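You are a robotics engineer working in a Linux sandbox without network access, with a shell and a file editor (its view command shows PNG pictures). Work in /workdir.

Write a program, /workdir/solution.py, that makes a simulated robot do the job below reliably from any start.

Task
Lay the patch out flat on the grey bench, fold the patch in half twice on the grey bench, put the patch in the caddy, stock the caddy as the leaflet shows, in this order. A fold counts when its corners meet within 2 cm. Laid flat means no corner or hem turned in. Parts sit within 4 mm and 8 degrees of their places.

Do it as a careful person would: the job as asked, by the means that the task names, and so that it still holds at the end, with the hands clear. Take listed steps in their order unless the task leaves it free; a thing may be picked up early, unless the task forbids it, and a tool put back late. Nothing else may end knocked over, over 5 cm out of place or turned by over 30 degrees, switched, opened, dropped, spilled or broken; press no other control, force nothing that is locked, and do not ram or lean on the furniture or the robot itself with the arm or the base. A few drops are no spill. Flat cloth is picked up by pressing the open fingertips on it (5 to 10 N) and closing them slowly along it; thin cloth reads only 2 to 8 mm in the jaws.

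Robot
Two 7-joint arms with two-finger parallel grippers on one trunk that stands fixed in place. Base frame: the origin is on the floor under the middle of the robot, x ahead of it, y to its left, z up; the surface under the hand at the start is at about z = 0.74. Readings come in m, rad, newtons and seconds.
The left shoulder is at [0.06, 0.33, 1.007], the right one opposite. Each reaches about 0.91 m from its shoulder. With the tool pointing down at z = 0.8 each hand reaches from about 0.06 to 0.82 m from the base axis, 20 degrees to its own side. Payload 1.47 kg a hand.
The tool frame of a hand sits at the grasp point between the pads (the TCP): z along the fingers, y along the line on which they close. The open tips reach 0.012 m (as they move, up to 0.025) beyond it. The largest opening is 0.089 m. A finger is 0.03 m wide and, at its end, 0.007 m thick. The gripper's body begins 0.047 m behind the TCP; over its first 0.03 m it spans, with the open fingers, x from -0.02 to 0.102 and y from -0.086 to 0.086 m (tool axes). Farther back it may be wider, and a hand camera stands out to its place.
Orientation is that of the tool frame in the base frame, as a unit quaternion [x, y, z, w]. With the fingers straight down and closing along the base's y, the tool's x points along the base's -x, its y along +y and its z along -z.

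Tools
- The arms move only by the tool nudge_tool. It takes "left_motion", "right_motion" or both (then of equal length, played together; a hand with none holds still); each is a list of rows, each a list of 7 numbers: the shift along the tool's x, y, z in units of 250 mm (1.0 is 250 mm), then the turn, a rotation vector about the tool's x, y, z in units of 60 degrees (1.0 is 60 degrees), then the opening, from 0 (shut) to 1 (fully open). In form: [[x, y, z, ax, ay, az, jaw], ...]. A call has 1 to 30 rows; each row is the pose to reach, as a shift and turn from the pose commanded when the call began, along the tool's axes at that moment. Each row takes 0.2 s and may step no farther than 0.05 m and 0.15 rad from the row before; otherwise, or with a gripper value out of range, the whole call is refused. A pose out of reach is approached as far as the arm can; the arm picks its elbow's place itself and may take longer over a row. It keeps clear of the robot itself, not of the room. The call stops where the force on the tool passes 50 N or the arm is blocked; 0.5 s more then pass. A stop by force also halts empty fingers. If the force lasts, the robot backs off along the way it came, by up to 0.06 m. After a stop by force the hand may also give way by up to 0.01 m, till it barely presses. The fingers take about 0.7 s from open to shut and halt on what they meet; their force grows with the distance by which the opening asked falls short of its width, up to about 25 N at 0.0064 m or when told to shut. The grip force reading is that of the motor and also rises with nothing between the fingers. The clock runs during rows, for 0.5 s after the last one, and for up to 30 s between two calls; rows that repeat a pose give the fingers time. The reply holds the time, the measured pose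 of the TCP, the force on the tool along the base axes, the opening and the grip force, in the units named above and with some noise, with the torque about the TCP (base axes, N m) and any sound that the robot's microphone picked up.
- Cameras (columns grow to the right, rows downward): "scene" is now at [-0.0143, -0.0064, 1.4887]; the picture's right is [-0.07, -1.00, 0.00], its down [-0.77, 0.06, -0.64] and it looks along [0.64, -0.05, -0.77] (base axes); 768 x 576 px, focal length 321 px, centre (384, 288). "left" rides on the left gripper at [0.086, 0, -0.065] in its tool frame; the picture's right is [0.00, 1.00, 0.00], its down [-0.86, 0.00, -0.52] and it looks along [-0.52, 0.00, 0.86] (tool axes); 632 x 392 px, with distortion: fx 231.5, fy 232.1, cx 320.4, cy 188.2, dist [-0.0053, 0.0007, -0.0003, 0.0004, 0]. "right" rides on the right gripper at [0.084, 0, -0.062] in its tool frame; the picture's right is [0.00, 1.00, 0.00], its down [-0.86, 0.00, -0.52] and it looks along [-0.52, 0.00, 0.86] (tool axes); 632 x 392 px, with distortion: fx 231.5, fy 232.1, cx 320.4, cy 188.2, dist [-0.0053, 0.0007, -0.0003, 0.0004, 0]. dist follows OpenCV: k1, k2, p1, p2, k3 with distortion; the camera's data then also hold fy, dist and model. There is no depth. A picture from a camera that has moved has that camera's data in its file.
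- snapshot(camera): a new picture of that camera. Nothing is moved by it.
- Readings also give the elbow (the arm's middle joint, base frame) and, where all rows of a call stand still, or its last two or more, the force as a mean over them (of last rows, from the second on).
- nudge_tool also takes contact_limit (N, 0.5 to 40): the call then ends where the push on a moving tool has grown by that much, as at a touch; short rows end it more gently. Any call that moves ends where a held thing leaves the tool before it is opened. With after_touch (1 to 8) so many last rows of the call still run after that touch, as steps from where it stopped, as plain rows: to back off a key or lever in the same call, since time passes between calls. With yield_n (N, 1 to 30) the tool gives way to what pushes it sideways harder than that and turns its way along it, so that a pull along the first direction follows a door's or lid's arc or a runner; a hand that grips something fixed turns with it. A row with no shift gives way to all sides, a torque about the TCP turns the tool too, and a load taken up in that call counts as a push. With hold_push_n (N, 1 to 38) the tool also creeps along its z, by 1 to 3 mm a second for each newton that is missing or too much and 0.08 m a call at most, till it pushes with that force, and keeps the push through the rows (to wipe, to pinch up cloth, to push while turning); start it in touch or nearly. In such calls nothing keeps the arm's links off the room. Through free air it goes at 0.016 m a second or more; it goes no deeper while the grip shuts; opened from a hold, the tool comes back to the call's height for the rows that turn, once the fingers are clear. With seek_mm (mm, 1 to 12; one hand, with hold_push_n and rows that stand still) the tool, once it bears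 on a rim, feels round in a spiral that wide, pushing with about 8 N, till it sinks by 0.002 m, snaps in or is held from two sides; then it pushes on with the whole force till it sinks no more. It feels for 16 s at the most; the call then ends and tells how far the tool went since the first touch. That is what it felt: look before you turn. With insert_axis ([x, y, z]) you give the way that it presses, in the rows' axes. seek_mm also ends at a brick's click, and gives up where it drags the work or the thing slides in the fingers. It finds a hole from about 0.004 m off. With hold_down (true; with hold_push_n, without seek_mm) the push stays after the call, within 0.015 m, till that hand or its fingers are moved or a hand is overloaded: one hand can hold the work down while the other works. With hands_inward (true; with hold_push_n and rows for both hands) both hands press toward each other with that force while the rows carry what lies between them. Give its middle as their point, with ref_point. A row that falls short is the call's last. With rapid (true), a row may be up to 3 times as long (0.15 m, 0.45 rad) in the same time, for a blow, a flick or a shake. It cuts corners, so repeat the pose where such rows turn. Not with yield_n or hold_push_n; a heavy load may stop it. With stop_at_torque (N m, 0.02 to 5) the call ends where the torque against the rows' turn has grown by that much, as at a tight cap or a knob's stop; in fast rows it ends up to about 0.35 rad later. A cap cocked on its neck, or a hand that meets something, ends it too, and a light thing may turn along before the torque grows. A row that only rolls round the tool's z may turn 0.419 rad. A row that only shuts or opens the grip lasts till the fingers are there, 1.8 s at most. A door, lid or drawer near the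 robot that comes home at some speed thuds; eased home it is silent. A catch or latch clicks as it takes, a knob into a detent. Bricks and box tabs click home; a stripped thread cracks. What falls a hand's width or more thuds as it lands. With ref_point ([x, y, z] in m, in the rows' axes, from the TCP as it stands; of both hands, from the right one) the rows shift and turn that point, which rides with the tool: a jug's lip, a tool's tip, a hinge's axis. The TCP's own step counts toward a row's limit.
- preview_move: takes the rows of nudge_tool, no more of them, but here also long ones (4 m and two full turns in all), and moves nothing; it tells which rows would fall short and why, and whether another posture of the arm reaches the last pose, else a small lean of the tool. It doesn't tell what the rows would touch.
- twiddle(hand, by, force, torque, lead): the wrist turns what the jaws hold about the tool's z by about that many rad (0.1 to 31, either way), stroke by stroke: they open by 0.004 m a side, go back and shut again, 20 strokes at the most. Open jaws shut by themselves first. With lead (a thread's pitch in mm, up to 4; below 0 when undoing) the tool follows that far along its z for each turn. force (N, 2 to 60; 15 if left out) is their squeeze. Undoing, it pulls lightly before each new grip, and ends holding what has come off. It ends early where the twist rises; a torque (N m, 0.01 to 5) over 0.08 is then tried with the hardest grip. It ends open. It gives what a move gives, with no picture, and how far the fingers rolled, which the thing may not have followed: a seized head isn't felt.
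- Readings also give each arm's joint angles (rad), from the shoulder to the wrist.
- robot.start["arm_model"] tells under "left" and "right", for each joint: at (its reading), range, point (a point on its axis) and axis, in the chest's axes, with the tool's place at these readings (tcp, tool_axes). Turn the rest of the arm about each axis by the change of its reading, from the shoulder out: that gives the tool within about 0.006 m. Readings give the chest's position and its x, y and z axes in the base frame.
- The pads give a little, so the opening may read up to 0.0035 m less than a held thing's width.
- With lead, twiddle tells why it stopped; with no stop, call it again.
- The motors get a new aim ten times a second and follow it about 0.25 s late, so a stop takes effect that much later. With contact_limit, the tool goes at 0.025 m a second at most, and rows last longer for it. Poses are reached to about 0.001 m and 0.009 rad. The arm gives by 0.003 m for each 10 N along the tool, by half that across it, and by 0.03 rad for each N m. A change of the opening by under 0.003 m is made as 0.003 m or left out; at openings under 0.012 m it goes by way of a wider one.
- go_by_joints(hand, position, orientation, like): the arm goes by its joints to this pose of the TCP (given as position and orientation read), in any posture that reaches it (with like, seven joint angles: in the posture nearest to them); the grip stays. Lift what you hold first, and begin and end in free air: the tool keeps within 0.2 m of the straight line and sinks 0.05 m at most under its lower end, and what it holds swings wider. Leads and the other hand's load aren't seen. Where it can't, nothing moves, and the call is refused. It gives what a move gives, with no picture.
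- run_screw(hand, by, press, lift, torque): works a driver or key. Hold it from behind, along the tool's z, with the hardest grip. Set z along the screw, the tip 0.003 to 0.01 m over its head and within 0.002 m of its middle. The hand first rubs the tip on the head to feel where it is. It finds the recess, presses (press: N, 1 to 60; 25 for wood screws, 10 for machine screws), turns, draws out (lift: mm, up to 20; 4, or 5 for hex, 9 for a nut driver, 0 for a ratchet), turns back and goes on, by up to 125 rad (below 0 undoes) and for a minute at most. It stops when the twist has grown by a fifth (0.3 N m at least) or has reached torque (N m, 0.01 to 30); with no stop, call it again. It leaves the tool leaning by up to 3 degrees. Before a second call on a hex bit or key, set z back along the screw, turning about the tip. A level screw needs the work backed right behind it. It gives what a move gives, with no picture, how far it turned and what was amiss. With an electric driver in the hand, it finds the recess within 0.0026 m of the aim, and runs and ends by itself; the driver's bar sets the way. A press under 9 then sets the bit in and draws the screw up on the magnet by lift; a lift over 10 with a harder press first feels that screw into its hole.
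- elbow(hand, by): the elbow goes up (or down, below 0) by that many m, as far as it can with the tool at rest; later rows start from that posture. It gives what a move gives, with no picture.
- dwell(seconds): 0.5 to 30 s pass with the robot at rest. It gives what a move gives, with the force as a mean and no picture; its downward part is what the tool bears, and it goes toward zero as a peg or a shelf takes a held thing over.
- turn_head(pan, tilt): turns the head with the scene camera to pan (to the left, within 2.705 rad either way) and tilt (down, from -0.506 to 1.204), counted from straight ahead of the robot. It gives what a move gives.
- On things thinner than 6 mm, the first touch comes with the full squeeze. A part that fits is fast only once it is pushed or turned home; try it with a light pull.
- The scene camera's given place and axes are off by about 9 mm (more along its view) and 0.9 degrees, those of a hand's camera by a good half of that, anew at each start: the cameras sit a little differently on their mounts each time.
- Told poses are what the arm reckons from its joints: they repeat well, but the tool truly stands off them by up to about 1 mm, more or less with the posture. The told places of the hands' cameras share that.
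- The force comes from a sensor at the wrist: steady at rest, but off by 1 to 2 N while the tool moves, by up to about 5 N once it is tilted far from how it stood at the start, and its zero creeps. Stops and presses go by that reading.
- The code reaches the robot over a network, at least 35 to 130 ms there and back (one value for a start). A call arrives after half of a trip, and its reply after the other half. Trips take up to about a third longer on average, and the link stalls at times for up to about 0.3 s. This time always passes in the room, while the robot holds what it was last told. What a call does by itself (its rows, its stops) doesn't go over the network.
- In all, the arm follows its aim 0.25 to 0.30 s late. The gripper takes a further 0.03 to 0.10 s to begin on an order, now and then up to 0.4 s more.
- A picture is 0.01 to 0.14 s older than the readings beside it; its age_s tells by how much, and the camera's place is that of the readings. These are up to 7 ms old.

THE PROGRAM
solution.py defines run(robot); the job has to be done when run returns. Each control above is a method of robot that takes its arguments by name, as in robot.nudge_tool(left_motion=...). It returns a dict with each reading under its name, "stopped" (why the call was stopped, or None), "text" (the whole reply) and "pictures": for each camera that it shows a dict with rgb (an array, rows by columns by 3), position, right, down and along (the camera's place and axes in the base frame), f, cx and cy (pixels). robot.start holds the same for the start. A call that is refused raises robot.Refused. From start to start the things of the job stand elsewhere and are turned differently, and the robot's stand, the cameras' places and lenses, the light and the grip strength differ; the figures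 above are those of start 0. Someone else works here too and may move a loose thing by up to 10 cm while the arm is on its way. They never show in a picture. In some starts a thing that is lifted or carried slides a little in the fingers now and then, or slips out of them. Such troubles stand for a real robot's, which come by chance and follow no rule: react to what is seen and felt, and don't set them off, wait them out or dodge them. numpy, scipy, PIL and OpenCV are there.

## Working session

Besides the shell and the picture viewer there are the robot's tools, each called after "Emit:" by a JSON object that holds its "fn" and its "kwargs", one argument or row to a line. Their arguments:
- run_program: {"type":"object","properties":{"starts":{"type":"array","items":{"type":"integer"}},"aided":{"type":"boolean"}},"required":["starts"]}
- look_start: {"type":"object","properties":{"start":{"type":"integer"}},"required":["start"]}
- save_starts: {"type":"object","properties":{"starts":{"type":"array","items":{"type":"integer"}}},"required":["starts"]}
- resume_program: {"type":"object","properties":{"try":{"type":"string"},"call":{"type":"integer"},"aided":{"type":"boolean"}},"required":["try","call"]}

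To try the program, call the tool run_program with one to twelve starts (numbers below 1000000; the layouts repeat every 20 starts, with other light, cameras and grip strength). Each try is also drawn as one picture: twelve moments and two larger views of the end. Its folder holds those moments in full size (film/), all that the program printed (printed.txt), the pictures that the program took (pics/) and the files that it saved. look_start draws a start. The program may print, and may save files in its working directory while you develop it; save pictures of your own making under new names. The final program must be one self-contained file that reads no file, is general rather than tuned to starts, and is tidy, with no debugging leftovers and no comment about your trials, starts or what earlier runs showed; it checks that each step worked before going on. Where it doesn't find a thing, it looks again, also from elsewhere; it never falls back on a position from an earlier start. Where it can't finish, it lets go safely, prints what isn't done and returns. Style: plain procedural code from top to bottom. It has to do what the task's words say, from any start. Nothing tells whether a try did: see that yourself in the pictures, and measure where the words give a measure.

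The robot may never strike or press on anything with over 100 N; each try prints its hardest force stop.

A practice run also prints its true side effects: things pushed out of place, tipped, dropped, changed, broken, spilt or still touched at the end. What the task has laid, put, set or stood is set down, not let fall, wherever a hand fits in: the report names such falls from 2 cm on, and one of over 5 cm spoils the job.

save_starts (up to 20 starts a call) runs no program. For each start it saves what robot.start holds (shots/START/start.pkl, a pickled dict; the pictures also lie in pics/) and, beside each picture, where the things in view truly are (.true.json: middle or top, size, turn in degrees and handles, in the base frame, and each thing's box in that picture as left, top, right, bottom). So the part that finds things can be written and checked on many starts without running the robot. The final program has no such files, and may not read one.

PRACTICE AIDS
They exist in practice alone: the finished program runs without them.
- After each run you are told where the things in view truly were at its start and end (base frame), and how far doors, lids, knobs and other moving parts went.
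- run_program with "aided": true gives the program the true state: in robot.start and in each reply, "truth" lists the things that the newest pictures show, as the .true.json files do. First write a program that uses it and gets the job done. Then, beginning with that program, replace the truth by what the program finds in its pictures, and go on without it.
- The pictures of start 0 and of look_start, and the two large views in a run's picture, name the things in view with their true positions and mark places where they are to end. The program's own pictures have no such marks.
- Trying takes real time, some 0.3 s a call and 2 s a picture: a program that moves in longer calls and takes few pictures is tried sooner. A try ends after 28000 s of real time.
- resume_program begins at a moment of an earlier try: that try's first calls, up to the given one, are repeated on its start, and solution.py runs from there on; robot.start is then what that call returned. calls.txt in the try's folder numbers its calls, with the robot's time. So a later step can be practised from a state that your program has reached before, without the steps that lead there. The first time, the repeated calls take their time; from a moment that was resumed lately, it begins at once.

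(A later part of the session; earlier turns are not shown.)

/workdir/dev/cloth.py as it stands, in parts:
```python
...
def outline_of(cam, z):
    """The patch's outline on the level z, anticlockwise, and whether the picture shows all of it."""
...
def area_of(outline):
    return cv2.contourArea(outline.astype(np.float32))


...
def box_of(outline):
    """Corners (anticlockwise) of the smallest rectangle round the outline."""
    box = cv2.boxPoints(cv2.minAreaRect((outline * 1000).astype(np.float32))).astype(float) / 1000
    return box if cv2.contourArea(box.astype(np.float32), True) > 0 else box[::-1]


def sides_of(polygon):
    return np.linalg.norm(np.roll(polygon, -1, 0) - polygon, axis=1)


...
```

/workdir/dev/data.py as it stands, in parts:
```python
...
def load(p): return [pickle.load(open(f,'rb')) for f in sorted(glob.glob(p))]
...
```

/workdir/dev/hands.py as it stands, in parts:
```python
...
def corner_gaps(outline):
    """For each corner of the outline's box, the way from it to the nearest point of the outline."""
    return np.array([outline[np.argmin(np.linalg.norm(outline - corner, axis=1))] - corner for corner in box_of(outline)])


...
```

```bash
cd /workdir/dev; cat stock.py dbg.py exp24.py
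```

```text
SEAT_FLOOR = 0.006
CARRY_HEIGHT = 0.095


def seat_of(name):
    return state["caddy"][:2] + turned(np.array([RACK_LINE, PARTS[name]["seat"]]), state["caddy"][2])


def seat_height(name):
    return RACK_TOP if name == "patch tape roll" else SEAT_FLOOR


def grip_height(name):
    """How far above a part's foot the fingertips take it."""
    return 0.008 if name == "patch tape roll" else 0.025


def part_pose(name, xy, foot, heading, jaw):
    """The right hand's pose round a part whose foot is so high above the bench."""
    return pose(xy, state["bench_z"] + foot + grip_height(name) + tips_beyond_tcp(PARTS[name]["width"]), heading, jaw)


def foot_height(name):
    return measured("right")[2] - part_pose(name, (0, 0), 0, 0, 0)[2]


def holds_part(hand, across):
    return abs(width(hand) - across + 0.001) < 0.004


def room_round(name, xy, tips, heading, jaw):
    """The least gap between the hand and other things when it takes a part there, with its fingertips so high."""
    rim = rectangle(CADDY_SIZE, 0, count=25)[:, :2]
    things = [(state["caddy"][:2] + turned(point, state["caddy"][2]), 0.0, RACK_TOP) for point in rim]
    things += [(point, -0.02, 0.2) for point in state["leaflet"]]
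    for other in set(PARTS) - {name}:
        found = state["parts"].get(other, dict(place=seat_of(other), level=SEAT_FLOOR, lying=False, across=PARTS[other]["width"]))
        top = found["level"] + (found["across"] if found["lying"] else PARTS[other]["height"])
        things += [(point, found["across"] / 2, top) for point in footprint(other, found)]
    gaps = [0.012]
    for place, radius, top in things:
        ahead, aside, rise = (place - xy) @ unit(heading), abs((place - xy) @ unit(heading + 90)), top - tips
        back, front, side = (0.016, 0.016, 0.009) if rise < 0.025 else (0.02, 0.02, 0.022) if rise < 0.064 else (0.04, 0.115, 0.045)
        if rise > 0:
            gaps.append(np.hypot(max(ahead - front, -ahead - back, 0), max(aside - jaw / 2 - side, 0)) - radius)
    return min(gaps)


def grasp_heading(name, found, tips, jaw):
    """The heading that leaves the hand most room, with the camera away from the arm's base."""
    place = found["place"]
    out, near = azimuth("right", place), np.linalg.norm(place[:2] - SHOULDER["right"]) < 0.36
    if found["lying"] or not PARTS[name]["rim"]:
        turns = wrap(place[2] - out + np.array([0, 180]) + (0 if found["lying"] else 90))
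    else:
        turns = np.arange(-150.0, 151, 10)
    costs = [abs(out + turn + 90) / 90 - 1000 * room_round(name, place[:2], tips, out + turn, jaw)
             + max(abs(turn) - (60 if near else 150), 0) / 5 for turn in turns]
    return out + turns[np.argmin(costs)]


def sight_part(robot, name, found, heading):
    """Looks at a part from right above it. Gives its place, or None if it is not there."""
    place, cams, swing = found["place"], [], 6 * (found["lying"] or not PARTS[name]["rim"])
    for height in (0.2, 0.125):
        over = pose(place[:2] - 0.06 * found["lying"] * unit(heading), state["bench_z"] + found["level"] + height, heading, JAW_MAX)
        if not cams:
            move(robot, {"right": [over]})
            tidy_posture(robot, "right")
        cams.append(look(robot, "right", over))
        keep('pick', cams[-1]); watch()  #D
        place, clear = fit_edges(cams[-1:], found["edges"], found["level"], place, 0.008 if found["lying"] else 0.006, swing)
        log('PICK', name, place.round(4), round(clear, 2), truth(name))  #D
        if clear < 0.36:
            return None
    return fit_edges(cams, found["edges"], found["level"], place, 0.002, swing / 3)[0]


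def shut_on(robot, hand, across):
    """Shuts the fingers gently on a part. If it isn't between them, they open again."""
    jaw = state["pose"][hand][6]
    move(robot, {hand: [changed(measured(hand), jaw=opening) for opening in [*np.arange(jaw - 0.005, across - 0.006, -0.005)] + [across - 0.01] * 3]})
    log('GRIP', across, width(hand), state['reading'][hand + '_grip_force'], state['reading'][hand + '_force'])  #D
    if not holds_part(hand, across):
        move(robot, {hand: [changed(measured(hand), jaw=jaw)]})


def pick_part(robot, name):
    """Takes a part from above and lifts it. False if it is not there or not held."""
    found = state["parts"][name]
    across, jaw = found["across"], found["across"] + (0.024 if found["lying"] else 0.012)
    tips = found["level"] + (0.002 if found["lying"] else grip_height(name))
    heading = grasp_heading(name, found, tips, jaw)
    place = sight_part(robot, name, found, heading)
    if place is None:
        state["mistaken"] += [found["place"][:2]] * found["lying"]
        return False
    heading += wrap(place[2] - found["place"][2])
    low = state["bench_z"] + tips + tips_beyond_tcp(across)
    move(robot, {"right": [pose(place, low + rise, heading, jaw) for rise in (0.07, 0.065, 0.06, 0.055)]})
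    move(robot, {"right": [pose(place, low - (0.01 if found["lying"] else 0), heading, jaw)]}, step=0.01, contact_limit=4)
    if measured("right")[2] < low + 0.008:
        move(robot, {"right": [changed(measured("right"), z=measured("right")[2] + 0.003 * found["lying"])]})
        shut_on(robot, "right", across)
    move(robot, {"right": [changed(measured("right"), z=z) for z in (low + 0.02, low - found["level"] + CARRY_HEIGHT)]}, step=0.025)
    return holds_part("right", across)


def release_part(robot, across):
    p = changed(measured("right"), jaw=across + 0.012)
    move(robot, {"right": [p]})
    move(robot, {"right": [changed(p, z=p[2] + 0.06), changed(p, z=state["bench_z"] + 0.145, jaw=JAW_MAX)]}, step=0.03)


def put_down(robot, xy, heading, tips, across):
    """Carries the held part to a place on the bench and lowers it till it touches."""
    p = changed(measured("right"), xy=xy, heading=heading)
    low = state["bench_z"] + tips + tips_beyond_tcp(across)
    if move(robot, {"right": [p, changed(p, z=low + 0.03)]}, step=0.025):
        move(robot, {"right": [changed(p, z=low - 0.008)]}, step=0.005, contact_limit=4)
    release_part(robot, across)


def leaning(xy, tips, heading, lean, jaw, across):
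    """The left hand's pose round a part, with the fingertips at this place and height."""
    p = pose(xy, state["bench_z"] + tips, heading, jaw, lean * unit(heading))
    p[:3] -= tips_beyond_tcp(across) * rotation(p).apply([0, 0, 1.0])
    return p


def stand_up(robot, name):
    """Sets the fallen part that the right hand holds on its foot again: it's laid on the free bench, and the left hand
    takes it from a slant and tips it upright."""
    spot = np.array([max(state["front"] + 0.07, 0.39), state["limit"] + 0.04])
    put_down(robot, spot, 0, 0.002, state["parts"][name]["across"])
    park(robot, "right")
    cams = [look(robot, "left", pose(spot - [0.06, 0], state["bench_z"] + height, 0, JAW_MAX)) for height in (0.22, 0.15)]
    for cam in cams: keep('fallen', cam); watch()  #D
    found = likeliest(lying_on(cams, name, np.linalg.norm(plan_places() - spot, axis=2) < 0.06, 0), 0.36)
    log('STAND', name, found and (found['place'], found['across'], found['clear']), truth(name))  #D
    if found:
        across, up = found["across"], min(0.032, PARTS[name]["height"] - 0.004)
        heading, jaw = wrap(found["place"][2] + 60) - 60, across + 0.024
        xy = found["place"][:2] + (up - PARTS[name]["height"] / 2) * unit(heading)
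        move(robot, {"left": [leaning(xy, tips, heading, lean, jaw, across) for tips, lean in ((0.14, 0), (0.1, -15), (0.05, -15))]})
        if move(robot, {"left": [leaning(xy, 0.006, heading, -15, jaw, across)]}, step=0.01, contact_limit=4):
            shut_on(robot, "left", across)
        grip = state["pose"]["left"][6]
        move(robot, {"left": [leaning(xy, 0.06, heading, -15, grip, across), leaning(spot, 0.1, -90, 0, grip, across)]}, step=0.025)
        if holds_part("left", across):
            move(robot, {"left": [leaning(spot, tips, -90, 75, grip, across) for tips in (0.12, up + 0.02)]}, step=0.025)
            move(robot, {"left": [leaning(spot, up - 0.008, -90, 75, grip, across)]}, step=0.004, contact_limit=3)
            p = changed(measured("left"), jaw=jaw)
            move(robot, {"left": [p]})
            move(robot, {"left": [changed(p, xy=p[:2] + [0, 0.05], z=p[2] + rise) for rise in (0.012, 0.15)]}, step=0.02)
    park(robot, "left")


def see_seat(robot, name):
    """Looks down on a part's seat and notes where the caddy stands. True if the part sits there, None if the caddy is gone."""
    part = PARTS[name]
    over = seat_of(name) + max(-0.04 - part["seat"], 0) * unit(state["caddy"][2] + 90)
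    cam = look(robot, "right", pose(over, state["bench_z"] + 0.145, state["caddy"][2] - 90, JAW_MAX))
    keep('seat', cam); watch()  #D
    caddy, clear = fit_edges([cam], caddy_edges(list(PARTS)[list(PARTS).index(name) + 1:]), 0, state["caddy"], 0.007, 1.5)
    log('CADDY', caddy.round(4), round(clear, 2))  #D
    if clear < 0.33:
        return None
    state["caddy"] = caddy
    place, clear = fit_edges([cam], top_edges(name), seat_height(name), [*seat_of(name), caddy[2]], 0.008)
    top = coloured(cam, "metal" if part["mark"] < part["height"] / 2 else name)
    shown = mean_round([cam], [top], place[:2], seat_height(name) + part["height"], 0.4 * part["width"])
    log('SEAT', name, (place[:2] - seat_of(name)).round(4), round(clear, 2), round(shown, 2), truth(name))  #D
    if clear > 0.36 and shown > 0.08 and np.linalg.norm(place[:2] - seat_of(name)) < 0.004:
        return True
    caddy, clear = fit_edges([cam], seat_edges(name), 0, caddy, 0.0012)
    log('SOCKET', (caddy - state["caddy"]).round(4), round(clear, 2))  #D
    if clear > 0.4:
        state["caddy"] = caddy
    return False


def seat_part(robot, name):
    """Carries the held part to its seat and lowers it in, feeling for the hole. If it won't go in, it goes back."""
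    back, grip, seat, home = measured("right"), state["pose"]["right"][6], seat_of(name), seat_height(name)
    heading, across = state["caddy"][2] - 90, PARTS[name]["width"]
    move(robot, {"right": [part_pose(name, seat, CARRY_HEIGHT, heading, grip)]}, step=0.02)
    for reach in (4, 8):
        if holds_part("right", across):
            move(robot, {"right": [part_pose(name, seat, home + 0.068, heading, grip)]}, step=0.025)
        if holds_part("right", across):
            move(robot, {"right": [part_pose(name, seat, home - 0.006, heading, grip)]}, step=0.004, contact_limit=4)
        log('DOWN', name, 'foot %.4f' % foot_height(name), state['reading']['right_force'], state['reading']['right_ft_torque'])  #D
        if holds_part("right", across) and foot_height(name) > home + 0.011:
            move(robot, {"right": [measured("right")] * 3}, hold_push_n=8, seek_mm=reach)
            log('SEEK', name, 'foot %.4f' % foot_height(name), (measured('right')[:2] - seat).round(4))  #D
        if not holds_part("right", across) or foot_height(name) < home + 0.011:
            release_part(robot, across)
            return
    move(robot, {"right": [changed(measured("right"), z=back[2])]}, step=0.02)
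    put_down(robot, back[:2], back[3], state["parts"][name]["level"] + grip_height(name), across)


def stock_part(robot, name, loose):
    """Puts one part in its seat and sees that it sits there. Where it is not as expected, the bench is surveyed anew."""
    sits = see_seat(robot, name)
    for attempt in range(5):
        if not sits and (attempt or sits is None or name not in state["parts"]):
            log('RESURVEY', name, attempt)  #D
            survey(robot, loose)
            sits = see_seat(robot, name)
        if sits:
            break
        if sits is not None and name in state["parts"] and pick_part(robot, name):
            if state["parts"][name]["lying"]:
                stand_up(robot, name)
            else:
                seat_part(robot, name)
        tidy_posture(robot, "right")
        sits = see_seat(robot, name)
    return sits


def stock_caddy(robot):
    """Puts the parts in their seats in the leaflet's order. Gives the names of those that are not in."""
    loose = list(PARTS)
    while loose and stock_part(robot, loose[0], loose):
        state["parts"].pop(loose.pop(0), None)
    return loose

import time, pickle, os
_T0=time.time()
def log(*a):
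    with open('log.txt','a') as f: print(*a,file=f)
def trace(hands):
    r=state['reading']
    extra=[l for l in r['text'].split('\n') if not l.startswith(('left_','right_','chest','head','clock')) and 'joints allow' not in l]
    log('%6.1f (%5.0f)'%(r['clock'],time.time()-_T0), r['stopped'] or '', *[f"{h[0]} {np.round(measured(h)[:3],4).tolist()} {np.round(measured(h)[3:6]).tolist()} F{r[h+'_force']} w{r[h+'_gripper_width']} g{r[h+'_grip_force']} q{np.round(r[h+'_joint angles'],1).tolist()}" for h in hands], *extra)
def truth(name='patch'):
    for t in state.get('truth') or []:
        if t['name']==name: return t
_N=[0]
def keep(label,cam):
    t=truth()
    _N[0]+=1
    log('PIC',_N[0],label,*([t['own_corners'],t['lies_open'],t['top_z']] if t and label in ('see','scene','tray') else []))
    pickle.dump({'cam':cam,'truth':state.get('truth'),'label':label},open('k%03d_%s.pkl'%(_N[0],label),'wb'))
def own_corners(robot):
    snapshot(robot,'scene'); t=truth()
    if t is None:
        for c in ('left','right'):
            snapshot(robot,c); t=t or truth()
    return np.array(t['own_corners']) if t else np.zeros((4,3))
def gaps(robot,label):
    c=own_corners(robot); t=truth() or {}
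    d=np.linalg.norm(c[:,None]-c[None],axis=2)
    log('GAPS',label,np.round(1000*(c-c[0]))[1:].astype(int).tolist(),'max %.0f pairs %.0f'%(1000*d.max(),1000*min(max(d[0,1],d[2,3]),max(d[0,3],d[1,2]))),t.get('lies_open'),t.get('top_z')); return c
def true_survey():
    b=truth('grey bench')['top']; state['front']=b[0]-0.355; state['left_edge']=b[1]+0.62; state['held_x']=0
    parts=[t for t in state['truth'] if 'tilt' in t and t['name'] not in ('leaflet','caddy')]
    state['obstacles']=[(np.array(t['centre'][:2]),max(t['size'][:2])/2,t['size'][2]) for t in parts]
    lf=truth('leaflet')
    state['limit']=max([t['centre'][1]+(0.07 if t['size'][2]>0.06 else 0.055) for t in parts]+[0.0,lf['centre'][1]+0.26 if lf else b[1]+0.12])
    log('SURVEY',state['front'],state['limit'])
_W={}
def watch():
    for t in state.get('truth') or []:
        if 'tilt' in t:
            c=np.array(t['centre']); o=_W.get(t['name'])
            if o is not None and np.linalg.norm(c-o)>0.0025: log('  MOVED',t['name'],o,c,t['tilt'],t['yaw'])
            _W[t['name']]=c
def in_hand(name):
    t=truth(name)
    if t: log('INHAND',name,np.round(1000*(np.array(t['centre'][:2])-measured('right')[:2]),1),'foot %.1f'%(1000*(t['foot_top_z'][0]-.74-foot_height(name))),'tilt',t['tilt'],'yaw',t['yaw'])

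def calibrate_left(robot):
    cams=[]
    for xy,z,heading,lean in [((0.32,0.28),1.10,-20,30),((0.50,0.30),1.04,-80,30),((0.45,0.10),1.05,-150,15),((0.32,-0.05),1.0,-30,35),((0.40,0.0),1.07,60,10),((0.45,0.12),0.98,0,40)]:
        cams.append(look(robot,'left',pose(xy,z,heading,JAW_MAX,lean*unit(heading))))
        keep('calL',cams[-1])
    state['mount']['left']=mount_error(cams)

def calibrate_right(robot,b):
    cams=[]; o=np.array([b[0]-.355,b[1]])
    for xy,z,heading,lean in [((0.08,-0.28),1.08,0,25),((0.16,-0.25),1.02,80,25),((0.2,-0.2),1.04,150,15),((0.12,-0.06),1.0,20,15),((0.14,-0.05),1.04,-70,20),((0.06,-0.1),0.96,0,40)]:
        cams.append(look(robot,'right',pose(o+xy,z,heading,JAW_MAX,lean*unit(heading))))
        keep('calR',cams[-1])

def shape(label,o):
    log(label,'box',np.round(sides_of(box_of(o)),3),'area %.4f'%area_of(o),'hems',np.round(sides_of(hem_corners(o)),3),'gaps',np.round(np.linalg.norm(corner_gaps(o),axis=1),3))

def run(robot):
    begin(robot); true_survey()
    c=truth()['centre'][:2]; b=truth('grey bench')['top']; tray=np.array([b[0]-.182,b[1]-.33])
    settle_posture(robot,'right',pose([0.33,-0.42],1.05,20,JAW_MAX))
    settle_posture(robot,'left',pose([0.35,0.25],1.08,0,JAW_MAX))
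    calibrate_left(robot)
    park(robot,'left')
    keep('scene',snapshot(robot,'scene'))
    calibrate_right(robot,b)
    park(robot,'right')
    o=see_patch(robot,c)
    for attempt in range(3):
        o=lay_flat(robot,o)
        if o is None: return
        log('STAGE flat',state['reading']['clock'],truth()['lies_open']); shape('FOLD0',o)
        o=first_fold(robot,o); gaps(robot,'fold1'); shape('STRIP',o)
        if area_of(o)>.056 or area_of(o)<.047: continue
        o=turn_strip(robot,o); gaps(robot,'turned'); shape('STRIP',o)
        log('STAGE strip',state['reading']['clock'])
        o=second_fold(robot,o); gaps(robot,'fold2'); shape('SQUARE',o)
        if .023<area_of(o)<.029: break
    else: return
    log('STAGE square',state['reading']['clock'])
    put_in_caddy(robot,o,tray)
    keep('tray',look(robot,'right',pose(tray-[0.06,0],0.95,0,JAW_MAX,(22,0)))); gaps(robot,'tray')
```

```bash
cd /workdir; cat dev/s.sh dev/g.sh; ls runs | tail -30; for d in runs/046_*; do echo $d; grep -hE "^(FOLD0|STRIP|SQUARE|GAPS fold1|GAPS turned|GAPS fold2|GAPS tray)" $d/log.txt | cut -c1-200; done
```

```text
#!/bin/bash
r=$1; shift
for d in $( [ $# -gt 0 ] && for s in "$@"; do echo /workdir/runs/${r}_start$s; done || ls -d /workdir/runs/${r}_*); do echo "== $(basename $d) actions $(grep -c ACTION $d/log.txt) wipes $(grep -c WIPE $d/log.txt) slides $(grep -c 'GAPS slide' $d/log.txt) $(grep GATHER $d/log.txt | sed 's/GATHER//;s/scoop right/R/;s/scoop left/L/' | tr -d '\n')"; grep -h 'GAPS fold\|GAPS tray\|FOLD0\|STRIP\|SQUARE\|reach' $d/log.txt | sed -E 's/\[\[.*\]\] max/max/; s/box \[([0-9.]+) +([0-9.]+) [^]]*\]/\1x\2/; s/hems \[[^]]*\] //' | cut -c1-110 | awk '/^GAPS/{printf "%s | ", $0; next} {print}' | uniq; echo; done
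#!/bin/bash
# g.sh run [starts]
r=$1; shift
for d in $( [ $# -gt 0 ] && for s in "$@"; do echo /workdir/runs/${r}_start$s; done || ls -d /workdir/runs/${r}_*); do echo "== $d"; grep -h 'GAPS\|GATHER\|FOLD\|STRIP\|SQUARE\|STAGE\|stopped\|reach' $d/log.txt | cut -c1-200; grep -A3 -h Traceback $d/printed.txt; done
048_start101
048_start104
048_start113
048_start119
049_start100
049_start102
049_start103
049_start105
049_start106
049_start107
049_start108
049_start110
049_start111
049_start112
049_start114
049_start124
050_start120
050_start122
050_start125
050_start129
050_start131
050_start136
051_start140
051_start142
051_start145
051_start149
051_start151
051_start156
051_start157
051_start158
runs/046_start0
FOLD0 box [0.336 0.315 0.336 0.315] area 0.1021 hems [0.326 0.312 0.328 0.31 ] gaps [0.005 0.008 0.009 0.006]
GAPS fold1 [[1, 1, 1], [-2, 317, -2], [0, 315, -3]] max 317 pairs 3 0.51 0.748
STRIP box [0.169 0.316 0.169 0.316] area 0.0518 hems [0.166 0.313 0.162 0.315] gaps [0.006 0.003 0.002 0.004]
GAPS turned [[0, 0, 1], [-314, 13, -2], [-312, 14, -3]] max 314 pairs 2 0.5 0.747
STRIP box [0.316 0.169 0.316 0.169] area 0.0514 hems [0.311 0.166 0.312 0.164] gaps [0.006 0.007 0.003 0.002]
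GAPS fold2 [[4, -2, -1], [4, 0, 3], [6, 1, 2]] max 6 pairs 5 0.26 0.756
SQUARE box [0.17  0.159 0.17  0.159] area 0.0259 hems [0.166 0.157 0.167 0.154] gaps [0.004 0.007 0.003 0.006]
GAPS tray [[4, -4, -1], [4, 1, 4], [3, 2, 2]] max 7 pairs 6 0.26 0.761
runs/046_start1
FOLD0 box [0.337 0.314 0.337 0.314] area 0.1018 hems [0.326 0.306 0.332 0.312] gaps [0.009 0.006 0.007 0.004]
GAPS fold1 [[0, 3, 2], [-1, 318, 1], [-1, 316, 0]] max 318 pairs 4 0.5 0.749
STRIP box [0.168 0.316 0.168 0.316] area 0.0516 hems [0.164 0.312 0.165 0.314] gaps [0.005 0.002 0.004 0.007]
GAPS turned [[-4, 1, 2], [-317, 10, 1], [-315, 10, 0]] max 317 pairs 5 0.51 0.75
STRIP box [0.318 0.169 0.318 0.169] area 0.0514 hems [0.313 0.164 0.312 0.165] gaps [0.006 0.008 0.003 0.005]
GAPS fold2 [[10, -9, -1], [3, -6, 5], [3, -4, 0]] max 13 pairs 10 0.26 0.757
SQUARE box [0.161 0.171 0.161 0.171] area 0.0262 hems [0.16  0.167 0.156 0.165] gaps [0.005 0.004 0.004 0.006]
GAPS tray [[10, -10, 0], [3, -1, 7], [1, 1, 2]] max 14 pairs 13 0.27 0.762
runs/046_start11
runs/046_start13
FOLD0 box [0.341 0.316 0.341 0.316] area 0.1025 hems [0.329 0.311 0.332 0.308] gaps [0.005 0.011 0.009 0.01 ]
GAPS fold1 [[-13, 335, -2], [-11, 348, -1], [-25, 17, 2]] max 348 pairs 30 0.51 0.754
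STRIP box [0.168 0.348 0.168 0.348] area 0.0533 hems [0.16  0.335 0.152 0.349] gaps [0.019 0.005 0.008 0.017]
GAPS turned [[-333, 25, -4], [-345, 28, -2], [-21, -23, 1]] max 346 pairs 31 0.52 0.754
STRIP box [0.347 0.169 0.347 0.169] area 0.0526 hems [0.347 0.164 0.331 0.147] gaps [0.016 0.02  0.008 0.01 ]
GAPS fold2 [[48, -34, 6], [26, -33, 8], [31, -41, 1]] max 59 pairs 51 0.28 0.774
SQUARE box [0.171 0.185 0.171 0.185] area 0.0285 hems [0.17  0.192 0.164 0.165] gaps [0.014 0.025 0.005 0.015]
runs/046_start14
FOLD0 box [0.336 0.314 0.336 0.314] area 0.1019 hems [0.331 0.308 0.331 0.308] gaps [0.007 0.007 0.007 0.009]
GAPS fold1 [[0, -10, 3], [-3, 305, -2], [25, 314, -2]] max 325 pairs 29 0.51 0.76
STRIP box [0.173 0.323 0.173 0.323] area 0.0526 hems [0.167 0.308 0.167 0.323] gaps [0.005 0.006 0.011 0.01 ]
GAPS turned [[11, -1, 2], [-303, -6, -2], [-313, 21, -2]] max 325 pairs 29 0.51 0.759
STRIP box [0.321 0.175 0.321 0.175] area 0.0524 hems [0.323 0.165 0.308 0.167] gaps [0.011 0.01  0.004 0.01 ]
GAPS fold2 [[28, -80, 0], [21, -64, 0], [112, 117, 13]] max 215 pairs 162 0.3 0.766
SQUARE box [0.201 0.171 0.201 0.171] area 0.0302 hems [0.202 0.143 0.188 0.169] gaps [0.016 0.027 0.006 0.012]
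FOLD0 box [0.334 0.315 0.334 0.315] area 0.1027 hems [0.332 0.312 0.328 0.312] gaps [0.005 0.006 0.011 0.006]
GAPS fold1 [[-2, 2, 3], [0, -310, 10], [-1, -312, 3]] max 314 pairs 7 0.51 0.751
STRIP box [0.318 0.17  0.318 0.17 ] area 0.0518 hems [0.314 0.164 0.314 0.165] gaps [0.007 0.006 0.004 0.002]
GAPS turned [[-1, -2, 3], [308, -13, 9], [310, -15, 3]] max 311 pairs 7 0.5 0.75
STRIP box [0.317 0.169 0.317 0.169] area 0.0516 hems [0.312 0.166 0.314 0.163] gaps [0.007 0.006 0.003 0.003]
GAPS fold2 [[-4, 2, 4], [3, -5, -5], [-6, 5, -4]] max 13 pairs 13 0.26 0.766
SQUARE box [0.161 0.172 0.161 0.172] area 0.0266 hems [0.159 0.169 0.157 0.169] gaps [0.008 0.005 0.006 0.008]
GAPS tray [[-1, 1, 7], [2, -8, -8], [-7, 5, -2]] max 18 pairs 17 0.26 0.766
runs/046_start16
FOLD0 box [0.334 0.313 0.334 0.313] area 0.1016 hems [0.331 0.306 0.328 0.311] gaps [0.005 0.006 0.004 0.008]
GAPS fold1 [[4, 335, 0], [3, 336, 3], [0, 1, 6]] max 336 pairs 6 0.51 0.749
STRIP box [0.158 0.335 0.158 0.335] area 0.0511 hems [0.154 0.33  0.154 0.332] gaps [0.006 0.004 0.003 0.006]
GAPS turned [[-334, 8, 0], [-334, 7, 2], [0, 0, 6]] max 334 pairs 6 0.51 0.748
STRIP box [0.333 0.159 0.333 0.159] area 0.0508 hems [0.331 0.155 0.329 0.153] gaps [0.005 0.006 0.003 0.004]
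GAPS fold2 [[5, -3, 1], [4, -4, 4], [6, -4, -2]] max 7 pairs 6 0.25 0.759
SQUARE box [0.16  0.168 0.16  0.168] area 0.0257 hems [0.156 0.168 0.155 0.161] gaps [0.005 0.006 0.003 0.004]
GAPS tray [[5, -1, 1], [6, -1, 3], [5, -5, -3]] max 8 pairs 7 0.26 0.765
runs/046_start19
FOLD0 box [0.338 0.315 0.338 0.315] area 0.1028 hems [0.331 0.306 0.332 0.314] gaps [0.007 0.005 0.01  0.004]
GAPS fold1 [[1, 2, 2], [0, 316, 1], [0, 315, 0]] max 316 pairs 3 0.52 0.748
STRIP box [0.318 0.169 0.318 0.169] area 0.0523 hems [0.314 0.165 0.315 0.168] gaps [0.006 0.006 0.002 0.003]
GAPS turned [[-1, 1, 2], [-301, 13, 1], [-300, 13, 0]] max 301 pairs 2 0.5 0.757
STRIP box [0.312 0.169 0.312 0.169] area 0.0506 hems [0.298 0.166 0.313 0.165] gaps [0.008 0.01  0.006 0.004]
GAPS fold2 [[3, -3, -1], [-3, 8, 5], [-3, 13, 3]] max 18 pairs 5 0.27 0.764
SQUARE box [0.176 0.161 0.176 0.161] area 0.0267 hems [0.174 0.158 0.168 0.157] gaps [0.011 0.006 0.006 0.011]
GAPS tray [[3, -4, 0], [-3, 11, 7], [-4, 14, 6]] max 20 pairs 5 0.26 0.764
runs/046_start2
FOLD0 box [0.316 0.336 0.316 0.336] area 0.1026 hems [0.311 0.333 0.31  0.328] gaps [0.008 0.006 0.004 0.003]
GAPS fold1 [[0, -334, 0], [-1, -337, -2], [3, -2, -2]] max 337 pairs 4 0.51 0.749
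STRIP box [0.161 0.336 0.161 0.336] area 0.0515 hems [0.155 0.333 0.153 0.333] gaps [0.008 0.003 0.005 0.007]
GAPS turned [[330, -11, 0], [334, -12, -2], [2, 3, -2]] max 334 pairs 5 0.51 0.75
STRIP box [0.334 0.16  0.334 0.16 ] area 0.0509 hems [0.329 0.154 0.332 0.153] gaps [0.005 0.008 0.002 0.006]
GAPS fold2 [[4, 3, -7], [-6, 15, -6], [2, 3, -3]] max 17 pairs 15 0.26 0.759
SQUARE box [0.171 0.161 0.171 0.161] area 0.0261 hems [0.17  0.156 0.164 0.157] gaps [0.007 0.004 0.004 0.009]
GAPS tray [[6, 1, -7], [-7, 13, -6], [2, 1, -3]] max 18 pairs 15 0.26 0.765
runs/046_start3
FOLD0 box [0.335 0.313 0.335 0.313] area 0.1014 hems [0.33  0.308 0.329 0.31 ] gaps [0.011 0.007 0.01  0.005]
GAPS fold1 [[5, 10, 20], [2, 318, 1], [1, 315, 0]] max 318 pairs 23 0.5 0.761
STRIP box [0.169 0.317 0.169 0.317] area 0.0514 hems [0.163 0.311 0.166 0.314] gaps [0.008 0.001 0.004 0.007]
GAPS turned [[-9, 6, 20], [-316, 6, 1], [-314, 5, 0]] max 316 pairs 23 0.51 0.761
STRIP box [0.317 0.168 0.317 0.168] area 0.0509 hems [0.31  0.164 0.313 0.162] gaps [0.008 0.01  0.002 0.005]
GAPS fold2 [[11, -9, -1], [0, -7, 7], [4, -2, 3]] max 14 pairs 14 0.26 0.761
SQUARE box [0.17 0.16 0.17 0.16] area 0.0262 hems [0.164 0.155 0.169 0.159] gaps [0.007 0.006 0.005 0.006]
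GAPS tray [[8, -8, -3], [-3, -2, 7], [-2, 2, 3]] max 16 pairs 12 0.26 0.766
runs/046_start4
FOLD0 box [0.319 0.335 0.319 0.335] area 0.1030 hems [0.309 0.329 0.311 0.333] gaps [0.006 0.003 0.006 0.004]
GAPS fold1 [[3, 335, 1], [3, 336, 3], [1, 1, 4]] max 336 pairs 4 0.51 0.747
STRIP box [0.159 0.337 0.159 0.337] area 0.0518 hems [0.155 0.333 0.155 0.335] gaps [0.007 0.003 0.004 0.006]
GAPS turned [[-334, 10, 1], [-334, 10, 3], [-1, 1, 4]] max 334 pairs 4 0.51 0.747
STRIP box [0.337 0.159 0.337 0.159] area 0.0514 hems [0.334 0.155 0.331 0.154] gaps [0.006 0.006 0.002 0.006]
GAPS fold2 [[5, -3, 4], [4, -4, 5], [6, -3, -3]] max 8 pairs 7 0.26 0.761
SQUARE box [0.167 0.162 0.167 0.162] area 0.0259 hems [0.164 0.159 0.166 0.154] gaps [0.006 0.004 0.004 0.007]
GAPS tray [[4, -1, 3], [4, -2, 5], [5, -3, -5]] max 10 pairs 8 0.26 0.768
runs/046_start5
FOLD0 box [0.334 0.314 0.334 0.314] area 0.1010 hems [0.327 0.307 0.327 0.309] gaps [0.005 0.005 0.004 0.011]
GAPS fold1 [[1, 1, 3], [1, 314, 2], [0, 318, 0]] max 318 pairs 5 0.52 0.749
STRIP box [0.17  0.317 0.17  0.317] area 0.0519 hems [0.167 0.314 0.163 0.314] gaps [0.007 0.004 0.003 0.008]
GAPS turned [[-1, 1, 3], [-310, 14, 2], [-314, 14, 0]] max 314 pairs 4 0.5 0.749
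STRIP box [0.315 0.169 0.315 0.169] area 0.0513 hems [0.309 0.165 0.314 0.163] gaps [0.006 0.006 0.004 0.004]
GAPS fold2 [[2, -3, -2], [3, 5, 3], [2, 6, 2]] max 10 pairs 4 0.26 0.756
SQUARE box [0.157 0.174 0.157 0.174] area 0.0263 hems [0.156 0.166 0.157 0.172] gaps [0.004 0.003 0.008 0.008]
GAPS tray [[2, -2, -2], [4, 4, 6], [1, 6, 5]] max 11 pairs 4 0.26 0.764
runs/046_start6
FOLD0 box [0.335 0.316 0.335 0.316] area 0.1031 hems [0.332 0.311 0.329 0.312] gaps [0.006 0.008 0.007 0.006]
GAPS fold1 [[1, 1, -1], [-1, 316, -4], [2, 314, 1]] max 316 pairs 6 0.51 0.751
STRIP box [0.17  0.318 0.17  0.318] area 0.0520 hems [0.167 0.312 0.165 0.315] gaps [0.007 0.004 0.002 0.007]
GAPS turned [[0, 1, -1], [-305, 68, -3], [-302, 70, 2]] max 313 pairs 6 0.5 0.752
STRIP box [0.314 0.173 0.314 0.173] area 0.0510 hems [0.314 0.167 0.304 0.164] gaps [0.008 0.009 0.005 0.007]
GAPS fold2 [[-2, 5, 1], [15, 2, 4], [7, 1, 20]] max 21 pairs 18 0.26 0.761
SQUARE box [0.171 0.159 0.171 0.159] area 0.0259 hems [0.164 0.155 0.167 0.158] gaps [0.005 0.007 0.004 0.005]
GAPS tray [[-5, 7, 0], [4, 1, 2], [5, 1, 14]] max 18 pairs 12 0.26 0.769
```

```bash
cd /workdir/dev; cat lib.py; cat > /tmp/tray.py <<'E'
import sys,glob,pickle
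sys.path.insert(0,'/workdir/dev')
src=''.join(open('/workdir/dev/%s.py'%n).read() for n in 'core calib cloth survey hands folds stock'.split())
src='\n'.join(l for l in src.split('\n') if not l.rstrip().endswith('#D'))
exec(src)
for f in sorted(glob.glob('/workdir/runs/046_*/k*_tray.pkl')):
    d=pickle.load(open(f,'rb')); cam=d['cam']
    o,whole=outline_of(cam,.755)
    cad=[t for t in d['truth'] if t['name']=='caddy']
    print(f.split('/')[3],whole,np.sort(sides_of(box_of(o))[:2]).round(4),round(area_of(o),4),np.linalg.norm(corner_gaps(o),axis=1).round(3),(o.min(0)-cad[0]['centre'][:2]+[.032,0]).round(3),(o.max(0)-cad[0]['centre'][:2]+[.032,0]).round(3),cad[0]['yaw'])
E
python3 /tmp/tray.py; cd /workdir; grep -l -i "left the\|slipp\|leaves" runs/0[2-4]*/log.txt | head; grep -h -i "left the\|slipp\|leaves" runs/0[2-4]*/log.txt | cut -c1-220 | head -12
```

```text
import sys,pickle,glob,numpy as np
np.set_printoptions(precision=4,suppress=True,linewidth=170)
src=''.join(open(f'/workdir/dev/{n}.py').read() for n in ('core','calib','cloth','survey','hands','folds','stock'))
exec(src)
def log(*a): pass
runs/020_start7/log.txt
runs/025_start3/log.txt
runs/025_start4/log.txt
runs/026_start10/log.txt
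runs/026_start13/log.txt
runs/026_start9/log.txt
runs/029_start0/log.txt
runs/030_start11/log.txt
runs/030_start13/log.txt
runs/030_start6/log.txt
 400.1 (  948) stopped in row 3 (right hand): the held thing left the tool; the commanded pose is now the measured one r [0.4876, 0.1976, 0.8434] [-56.0, -0.0, 1.0] F[0.6, 0.4, 0.1] w0.056 g0.1 q[0.9, 0.9, -0.0, 1.1, 0.0
 412.8 (  990) stopped in row 3 (right hand): the held thing left the tool; the commanded pose is now the measured one r [0.5171, 0.2159, 0.8444] [-54.0, 2.0, 2.0] F[0.4, 0.3, 0.1] w0.0656 g0.0 q[0.9, 1.0, -0.0, 0.9, 0.0
 432.7 ( 1060) stopped in row 3 (right hand): the held thing left the tool; the commanded pose is now the measured one r [0.5025, 0.2003, 0.8433] [-53.0, -0.0, 1.0] F[0.6, 0.1, -1.1] w0.0755 g0.0 q[0.9, 0.9, -0.0, 1.0, 0
 444.4 ( 1102) stopped in row 3 (right hand): the held thing left the tool; the commanded pose is now the measured one r [0.5147, 0.1954, 0.8414] [-52.0, -0.0, -0.0] F[0.2, -0.1, -0.7] w0.0557 g0.0 q[0.9, 1.0, -0.0, 0.9,
 457.8 ( 1150) stopped in row 3 (right hand): the held thing left the tool; the commanded pose is now the measured one r [0.5029, 0.1779, 0.8411] [-52.0, -0.0, 0.0] F[0.2, 0.2, -0.5] w0.0653 g0.1 q[0.9, 0.8, -0.0, 1.2, 0
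 471.4 ( 1197) stopped in row 3 (right hand): the held thing left the tool; the commanded pose is now the measured one r [0.5214, 0.1885, 0.8448] [-51.0, 0.0, 0.0] F[0.5, 0.1, 0.2] w0.076 g0.0 q[0.9, 0.9, -0.0, 1.0, 0.0,
 207.4 (  872) stopped in row 1 (left hand): the held thing left the tool; the commanded pose is now the measured one r [0.3415, 0.057, 0.7955] [-1.0, 0.0, -0.0] F[0.1, 0.1, -0.2] w0.0052 g19.2 q[0.4, 0.3, 0.5, 2.2, -0.3
 384.2 ( 1610) stopped in row 1 (left hand): the held thing left the tool; the commanded pose is now the measured one r [0.495, 0.2476, 0.7922] [-53.0, -0.0, 0.0] F[-0.2, -0.1, -0.1] w0.0022 g28.1 q[0.9, 1.3, 0.1, 0.5, -
 163.3 (  618) stopped in row 1 (right hand): the held thing left the tool; the commanded pose is now the measured one r [0.35, 0.1027, 0.7935] [2.0, 0.0, -0.0] F[0.3, -0.3, 0.3] w0.0 g13.9 q[0.4, 0.5, 0.6, 2.0, -0.4, 0.
 148.2 (  441) stopped in row 1 (right hand): the held thing left the tool; the commanded pose is now the measured one r [0.5114, 0.2066, 0.7907] [11.0, 0.0, -0.0] F[0.0, 0.1, -0.1] w0.0 g20.4 q[0.7, 1.1, 0.4, 0.9, -0.4,
 288.7 (  801) stopped in row 1 (right hand): the held thing left the tool; the commanded pose is now the measured one r [0.4525, 0.2581, 0.7906] [-56.0, 0.0, 0.0] F[0.5, -0.2, 0.0] w0.0483 g0.0 q[0.9, 1.1, 0.1, 0.9, -0.
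 299.2 (  833) stopped in row 1 (right hand): the held thing left the tool; the commanded pose is now the measured one r [0.4594, 0.2529, 0.7908] [-56.0, -0.0, 0.0] F[0.0, 0.3, -0.4] w0.0589 g0.0 q[0.9, 1.1, 0.1, 0.9, -0Traceback (most recent call last):
  File "/tmp/tray.py", line 10, in <module>
    print(f.split('/')[3],whole,np.sort(sides_of(box_of(o))[:2]).round(4),round(area_of(o),4),np.linalg.norm(corner_gaps(o),axis=1).round(3),(o.min(0)-cad[0]['centre'][:2]+[.032,0]).round(3),(o.max(0)-cad[0]['centre'][:2]+[.032,0]).round(3),cad[0]['yaw'])
                                                                                                                                                       ~~~~~~^^^^^^^^^^
KeyError: 'centre'
```

```bash
cd /workdir/dev; python3 - <<'E'
import pickle
d=pickle.load(open(sorted(__import__('glob').glob('/workdir/runs/046_start0/k*_tray.pkl'))[0],'rb'))
for t in d['truth']:
    if t['name'] in('caddy','patch'): print(t)
E
sed -i "s/cad\[0\]\['centre'\]\[:2\]/np.array(cad[0]['top'][:2])/g; s/,cad\[0\]\['yaw'\]//" /tmp/tray.py; python3 /tmp/tray.py; cd /workdir; grep -h -B1 "held thing left" runs/04[0-6]*/log.txt | cut -c1-260 | head -30
```

```text
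{'name': 'patch', 'centre': [0.487, -0.389, 0.749], 'corners': [[0.406, -0.465, 0.748], [0.565, -0.474, 0.752], [0.568, -0.306, 0.75], [0.411, -0.303, 0.747]], 'top_z': 0.761, 'own_corners': [[0.406, -0.465, 0.748], [0.41, -0.469, 0.747], [0.41, -0.464, 0.752], [0.409, -0.463, 0.75]], 'lies_open': 0.26}
{'name': 'caddy', 'top': [0.493, -0.38, 0.746], 'size': [0.25, 0.22], 'yaw': -90.0}
{'name': 'caddy', 'centre': [0.525, -0.38, 0.762], 'size': [0.266, 0.3, 0.044], 'yaw': -90.0, 'tilt': 0, 'foot_top_z': [0.74, 0.784]}
046_start0 True [0.1489 0.1586] 0.0225 [0.006 0.002 0.005 0.007] [-0.054 -0.084] [0.094 0.08 ]
046_start1 True [0.1571 0.1699] 0.0254 [0.006 0.003 0.007 0.004] [-0.051 -0.094] [0.11  0.083]
046_start14 True [0.1613 0.1712] 0.026 [0.01  0.003 0.007 0.011] [-0.048 -0.098] [0.117 0.082]
046_start16 True [0.1611 0.1658] 0.0254 [0.009 0.004 0.003 0.006] [-0.044 -0.091] [0.122 0.071]
046_start19 True [0.1514 0.1712] 0.0243 [0.006 0.003 0.009 0.015] [-0.042 -0.092] [0.111 0.08 ]
046_start2 True [0.1632 0.1701] 0.0261 [0.008 0.005 0.003 0.003] [-0.049 -0.088] [0.122 0.077]
046_start3 True [0.1573 0.1671] 0.0253 [0.005 0.003 0.005 0.005] [-0.052 -0.094] [0.107 0.076]
046_start4 True [0.1543 0.1567] 0.0227 [0.004 0.006 0.006 0.003] [-0.053 -0.081] [0.105 0.075]
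046_start5 True [0.1608 0.164 ] 0.0235 [0.016 0.002 0.006 0.021] [-0.056 -0.091] [0.101 0.079]
046_start6 True [0.1505 0.164 ] 0.0236 [0.005 0.007 0.004 0.003] [-0.05  -0.084] [0.101 0.081]
 262.1 (  749)  l [0.5051, 0.4208, 0.7664] [90.0, 0.0, 0.0] F[-2.2, -0.1, 7.6] w0.0051 g3.6 q[-0.6, 0.3, 0.3, 2.3, -0.2, 0.5, 1.5]
 263.1 (  753) stopped in row 1 (right hand): the held thing left the tool; the commanded pose is now the measured one r [0.5053, 0.1353, 0.7869] [91.0, -0.0, 0.0] F[0.3, 0.2, 0.2] w0.0 g20.4 q[0.7, 0.8, 0.1, 1.4, -0.1, 0.9, -0.7] l [0.504, 0.4206, 0.788] [90.
--
 259.7 (  149)  l [0.3071, 0.3004, 0.758] [-0.0, 0.0, 0.0] F[1.1, 0.1, 2.7] w0.0792 g0.8 q[0.4, -0.2, -0.3, 3.0, -0.2, 0.3, 0.3]
 260.9 (  154) stopped in row 3 (left hand): the held thing left the tool; the commanded pose is now the measured one l [0.3073, 0.3008, 0.8529] [-0.0, -3.0, 0.0] F[0.2, 0.6, 0.1] w0.0787 g0.1 q[0.3, -0.6, -0.2, 2.9, -0.2, 0.9, 0.3] stopped in row 3 (left hand
--
 425.4 ( 1726)  l [0.4116, 0.3029, 0.7664] [9.0, 0.0, 0.0] F[-0.7, 2.0, 8.0] w0.0024 g27.7 q[0.3, 0.1, -0.2, 2.7, 0.0, 0.4, 0.2]
 426.5 ( 1730) stopped in row 1 (right hand): the held thing left the tool; the commanded pose is now the measured one r [0.4493, 0.0772, 0.7897] [8.0, 0.0, -0.0] F[-0.6, 0.0, 0.2] w0.0 g17.3 q[0.6, 0.6, 0.3, 1.8, -0.2, 0.8, 0.8] l [0.4102, 0.3027, 0.7878] [9.
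--
 142.2 (  516)  l [0.6389, 0.4211, 1.1449] [-4.0, 2.0, 0.0] F[0.4, -0.1, -0.4] w0.0023 g7.9 q[-0.1, 0.5, -0.0, 0.9, 0.0, 1.7, -0.2] r [0.6282, 0.218, 1.15] [-4.0, 30.0, 30.0] F[-1.6, 0.1, -0.6] w0.0061 g2.8 q[0.7, 0.7, 0.1, 0.9, -0.1, 0.8, 0.9]
 145.2 (  538) stopped in row 6 (right hand): the held thing left the tool; the commanded pose is now the measured one l [0.6381, 0.4752, 1.1462] [-4.0, 4.0, 1.0] F[0.4, 0.1, -0.1] w0.0023 g8.2 q[-0.2, 0.5, -0.1, 0.9, 0.0, 1.7, -0.3] r [0.6293, 0.1647, 1.1489]
--
 107.3 (  284)  l [0.3326, 0.3418, 0.767] [35.0, -1.0, -2.0] F[-0.4, 0.9, 5.3] w0.0055 g2.7 q[0.1, -0.2, -0.2, 2.9, -0.0, 0.4, 0.6]
 108.3 (  292) stopped in row 1 (right hand): the held thing left the tool; the commanded pose is now the measured one r [0.4469, 0.1896, 0.7901] [35.0, -0.0, 0.0] F[0.2, -0.3, 0.6] w0.0 g17.0 q[0.7, 0.8, 0.3, 1.4, -0.2, 1.0, 0.5] l [0.3315, 0.3419, 0.7896] [3
--
 488.4 ( 1746)  l [0.5107, 0.3006, 0.7584] [90.0, 0.0, -0.0] F[0.3, 1.1, 2.8] w0.0784 g1.0 q[0.0, 0.3, 0.0, 2.3, -0.0, 0.5, 1.7]
 489.5 ( 1750) stopped in row 3 (left hand): the held thing left the tool; the commanded pose is now the measured one l [0.5097, 0.3001, 0.8509] [90.0, -0.0, 0.0] F[0.3, 0.8, -0.8] w0.0812 g0.0 q[0.0, 0.1, 0.0, 2.3, -0.0, 0.8, 1.6] stopped in row 3 (left hand)
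--
 408.2 ( 1585)  l [0.6281, 0.0199, 0.7661] [-91.0, 0.0, -0.0] F[0.1, 1.4, 8.2] w0.0022 g27.5 q[0.3, 0.9, 0.3, 1.4, -0.3, 0.9, -0.9]
 409.3 ( 1589) stopped in row 1 (right hand): the held thing left the tool; the commanded pose is now the measured one r [0.4093, 0.0221, 0.7878] [-91.0, 0.0, -0.0] F[-0.3, -0.1, -0.4] w0.0 g22.2 q[0.3, 0.4, 0.5, 2.1, -0.3, 0.7, 2.6] l [0.6267, 0.021, 0.7855] 
```

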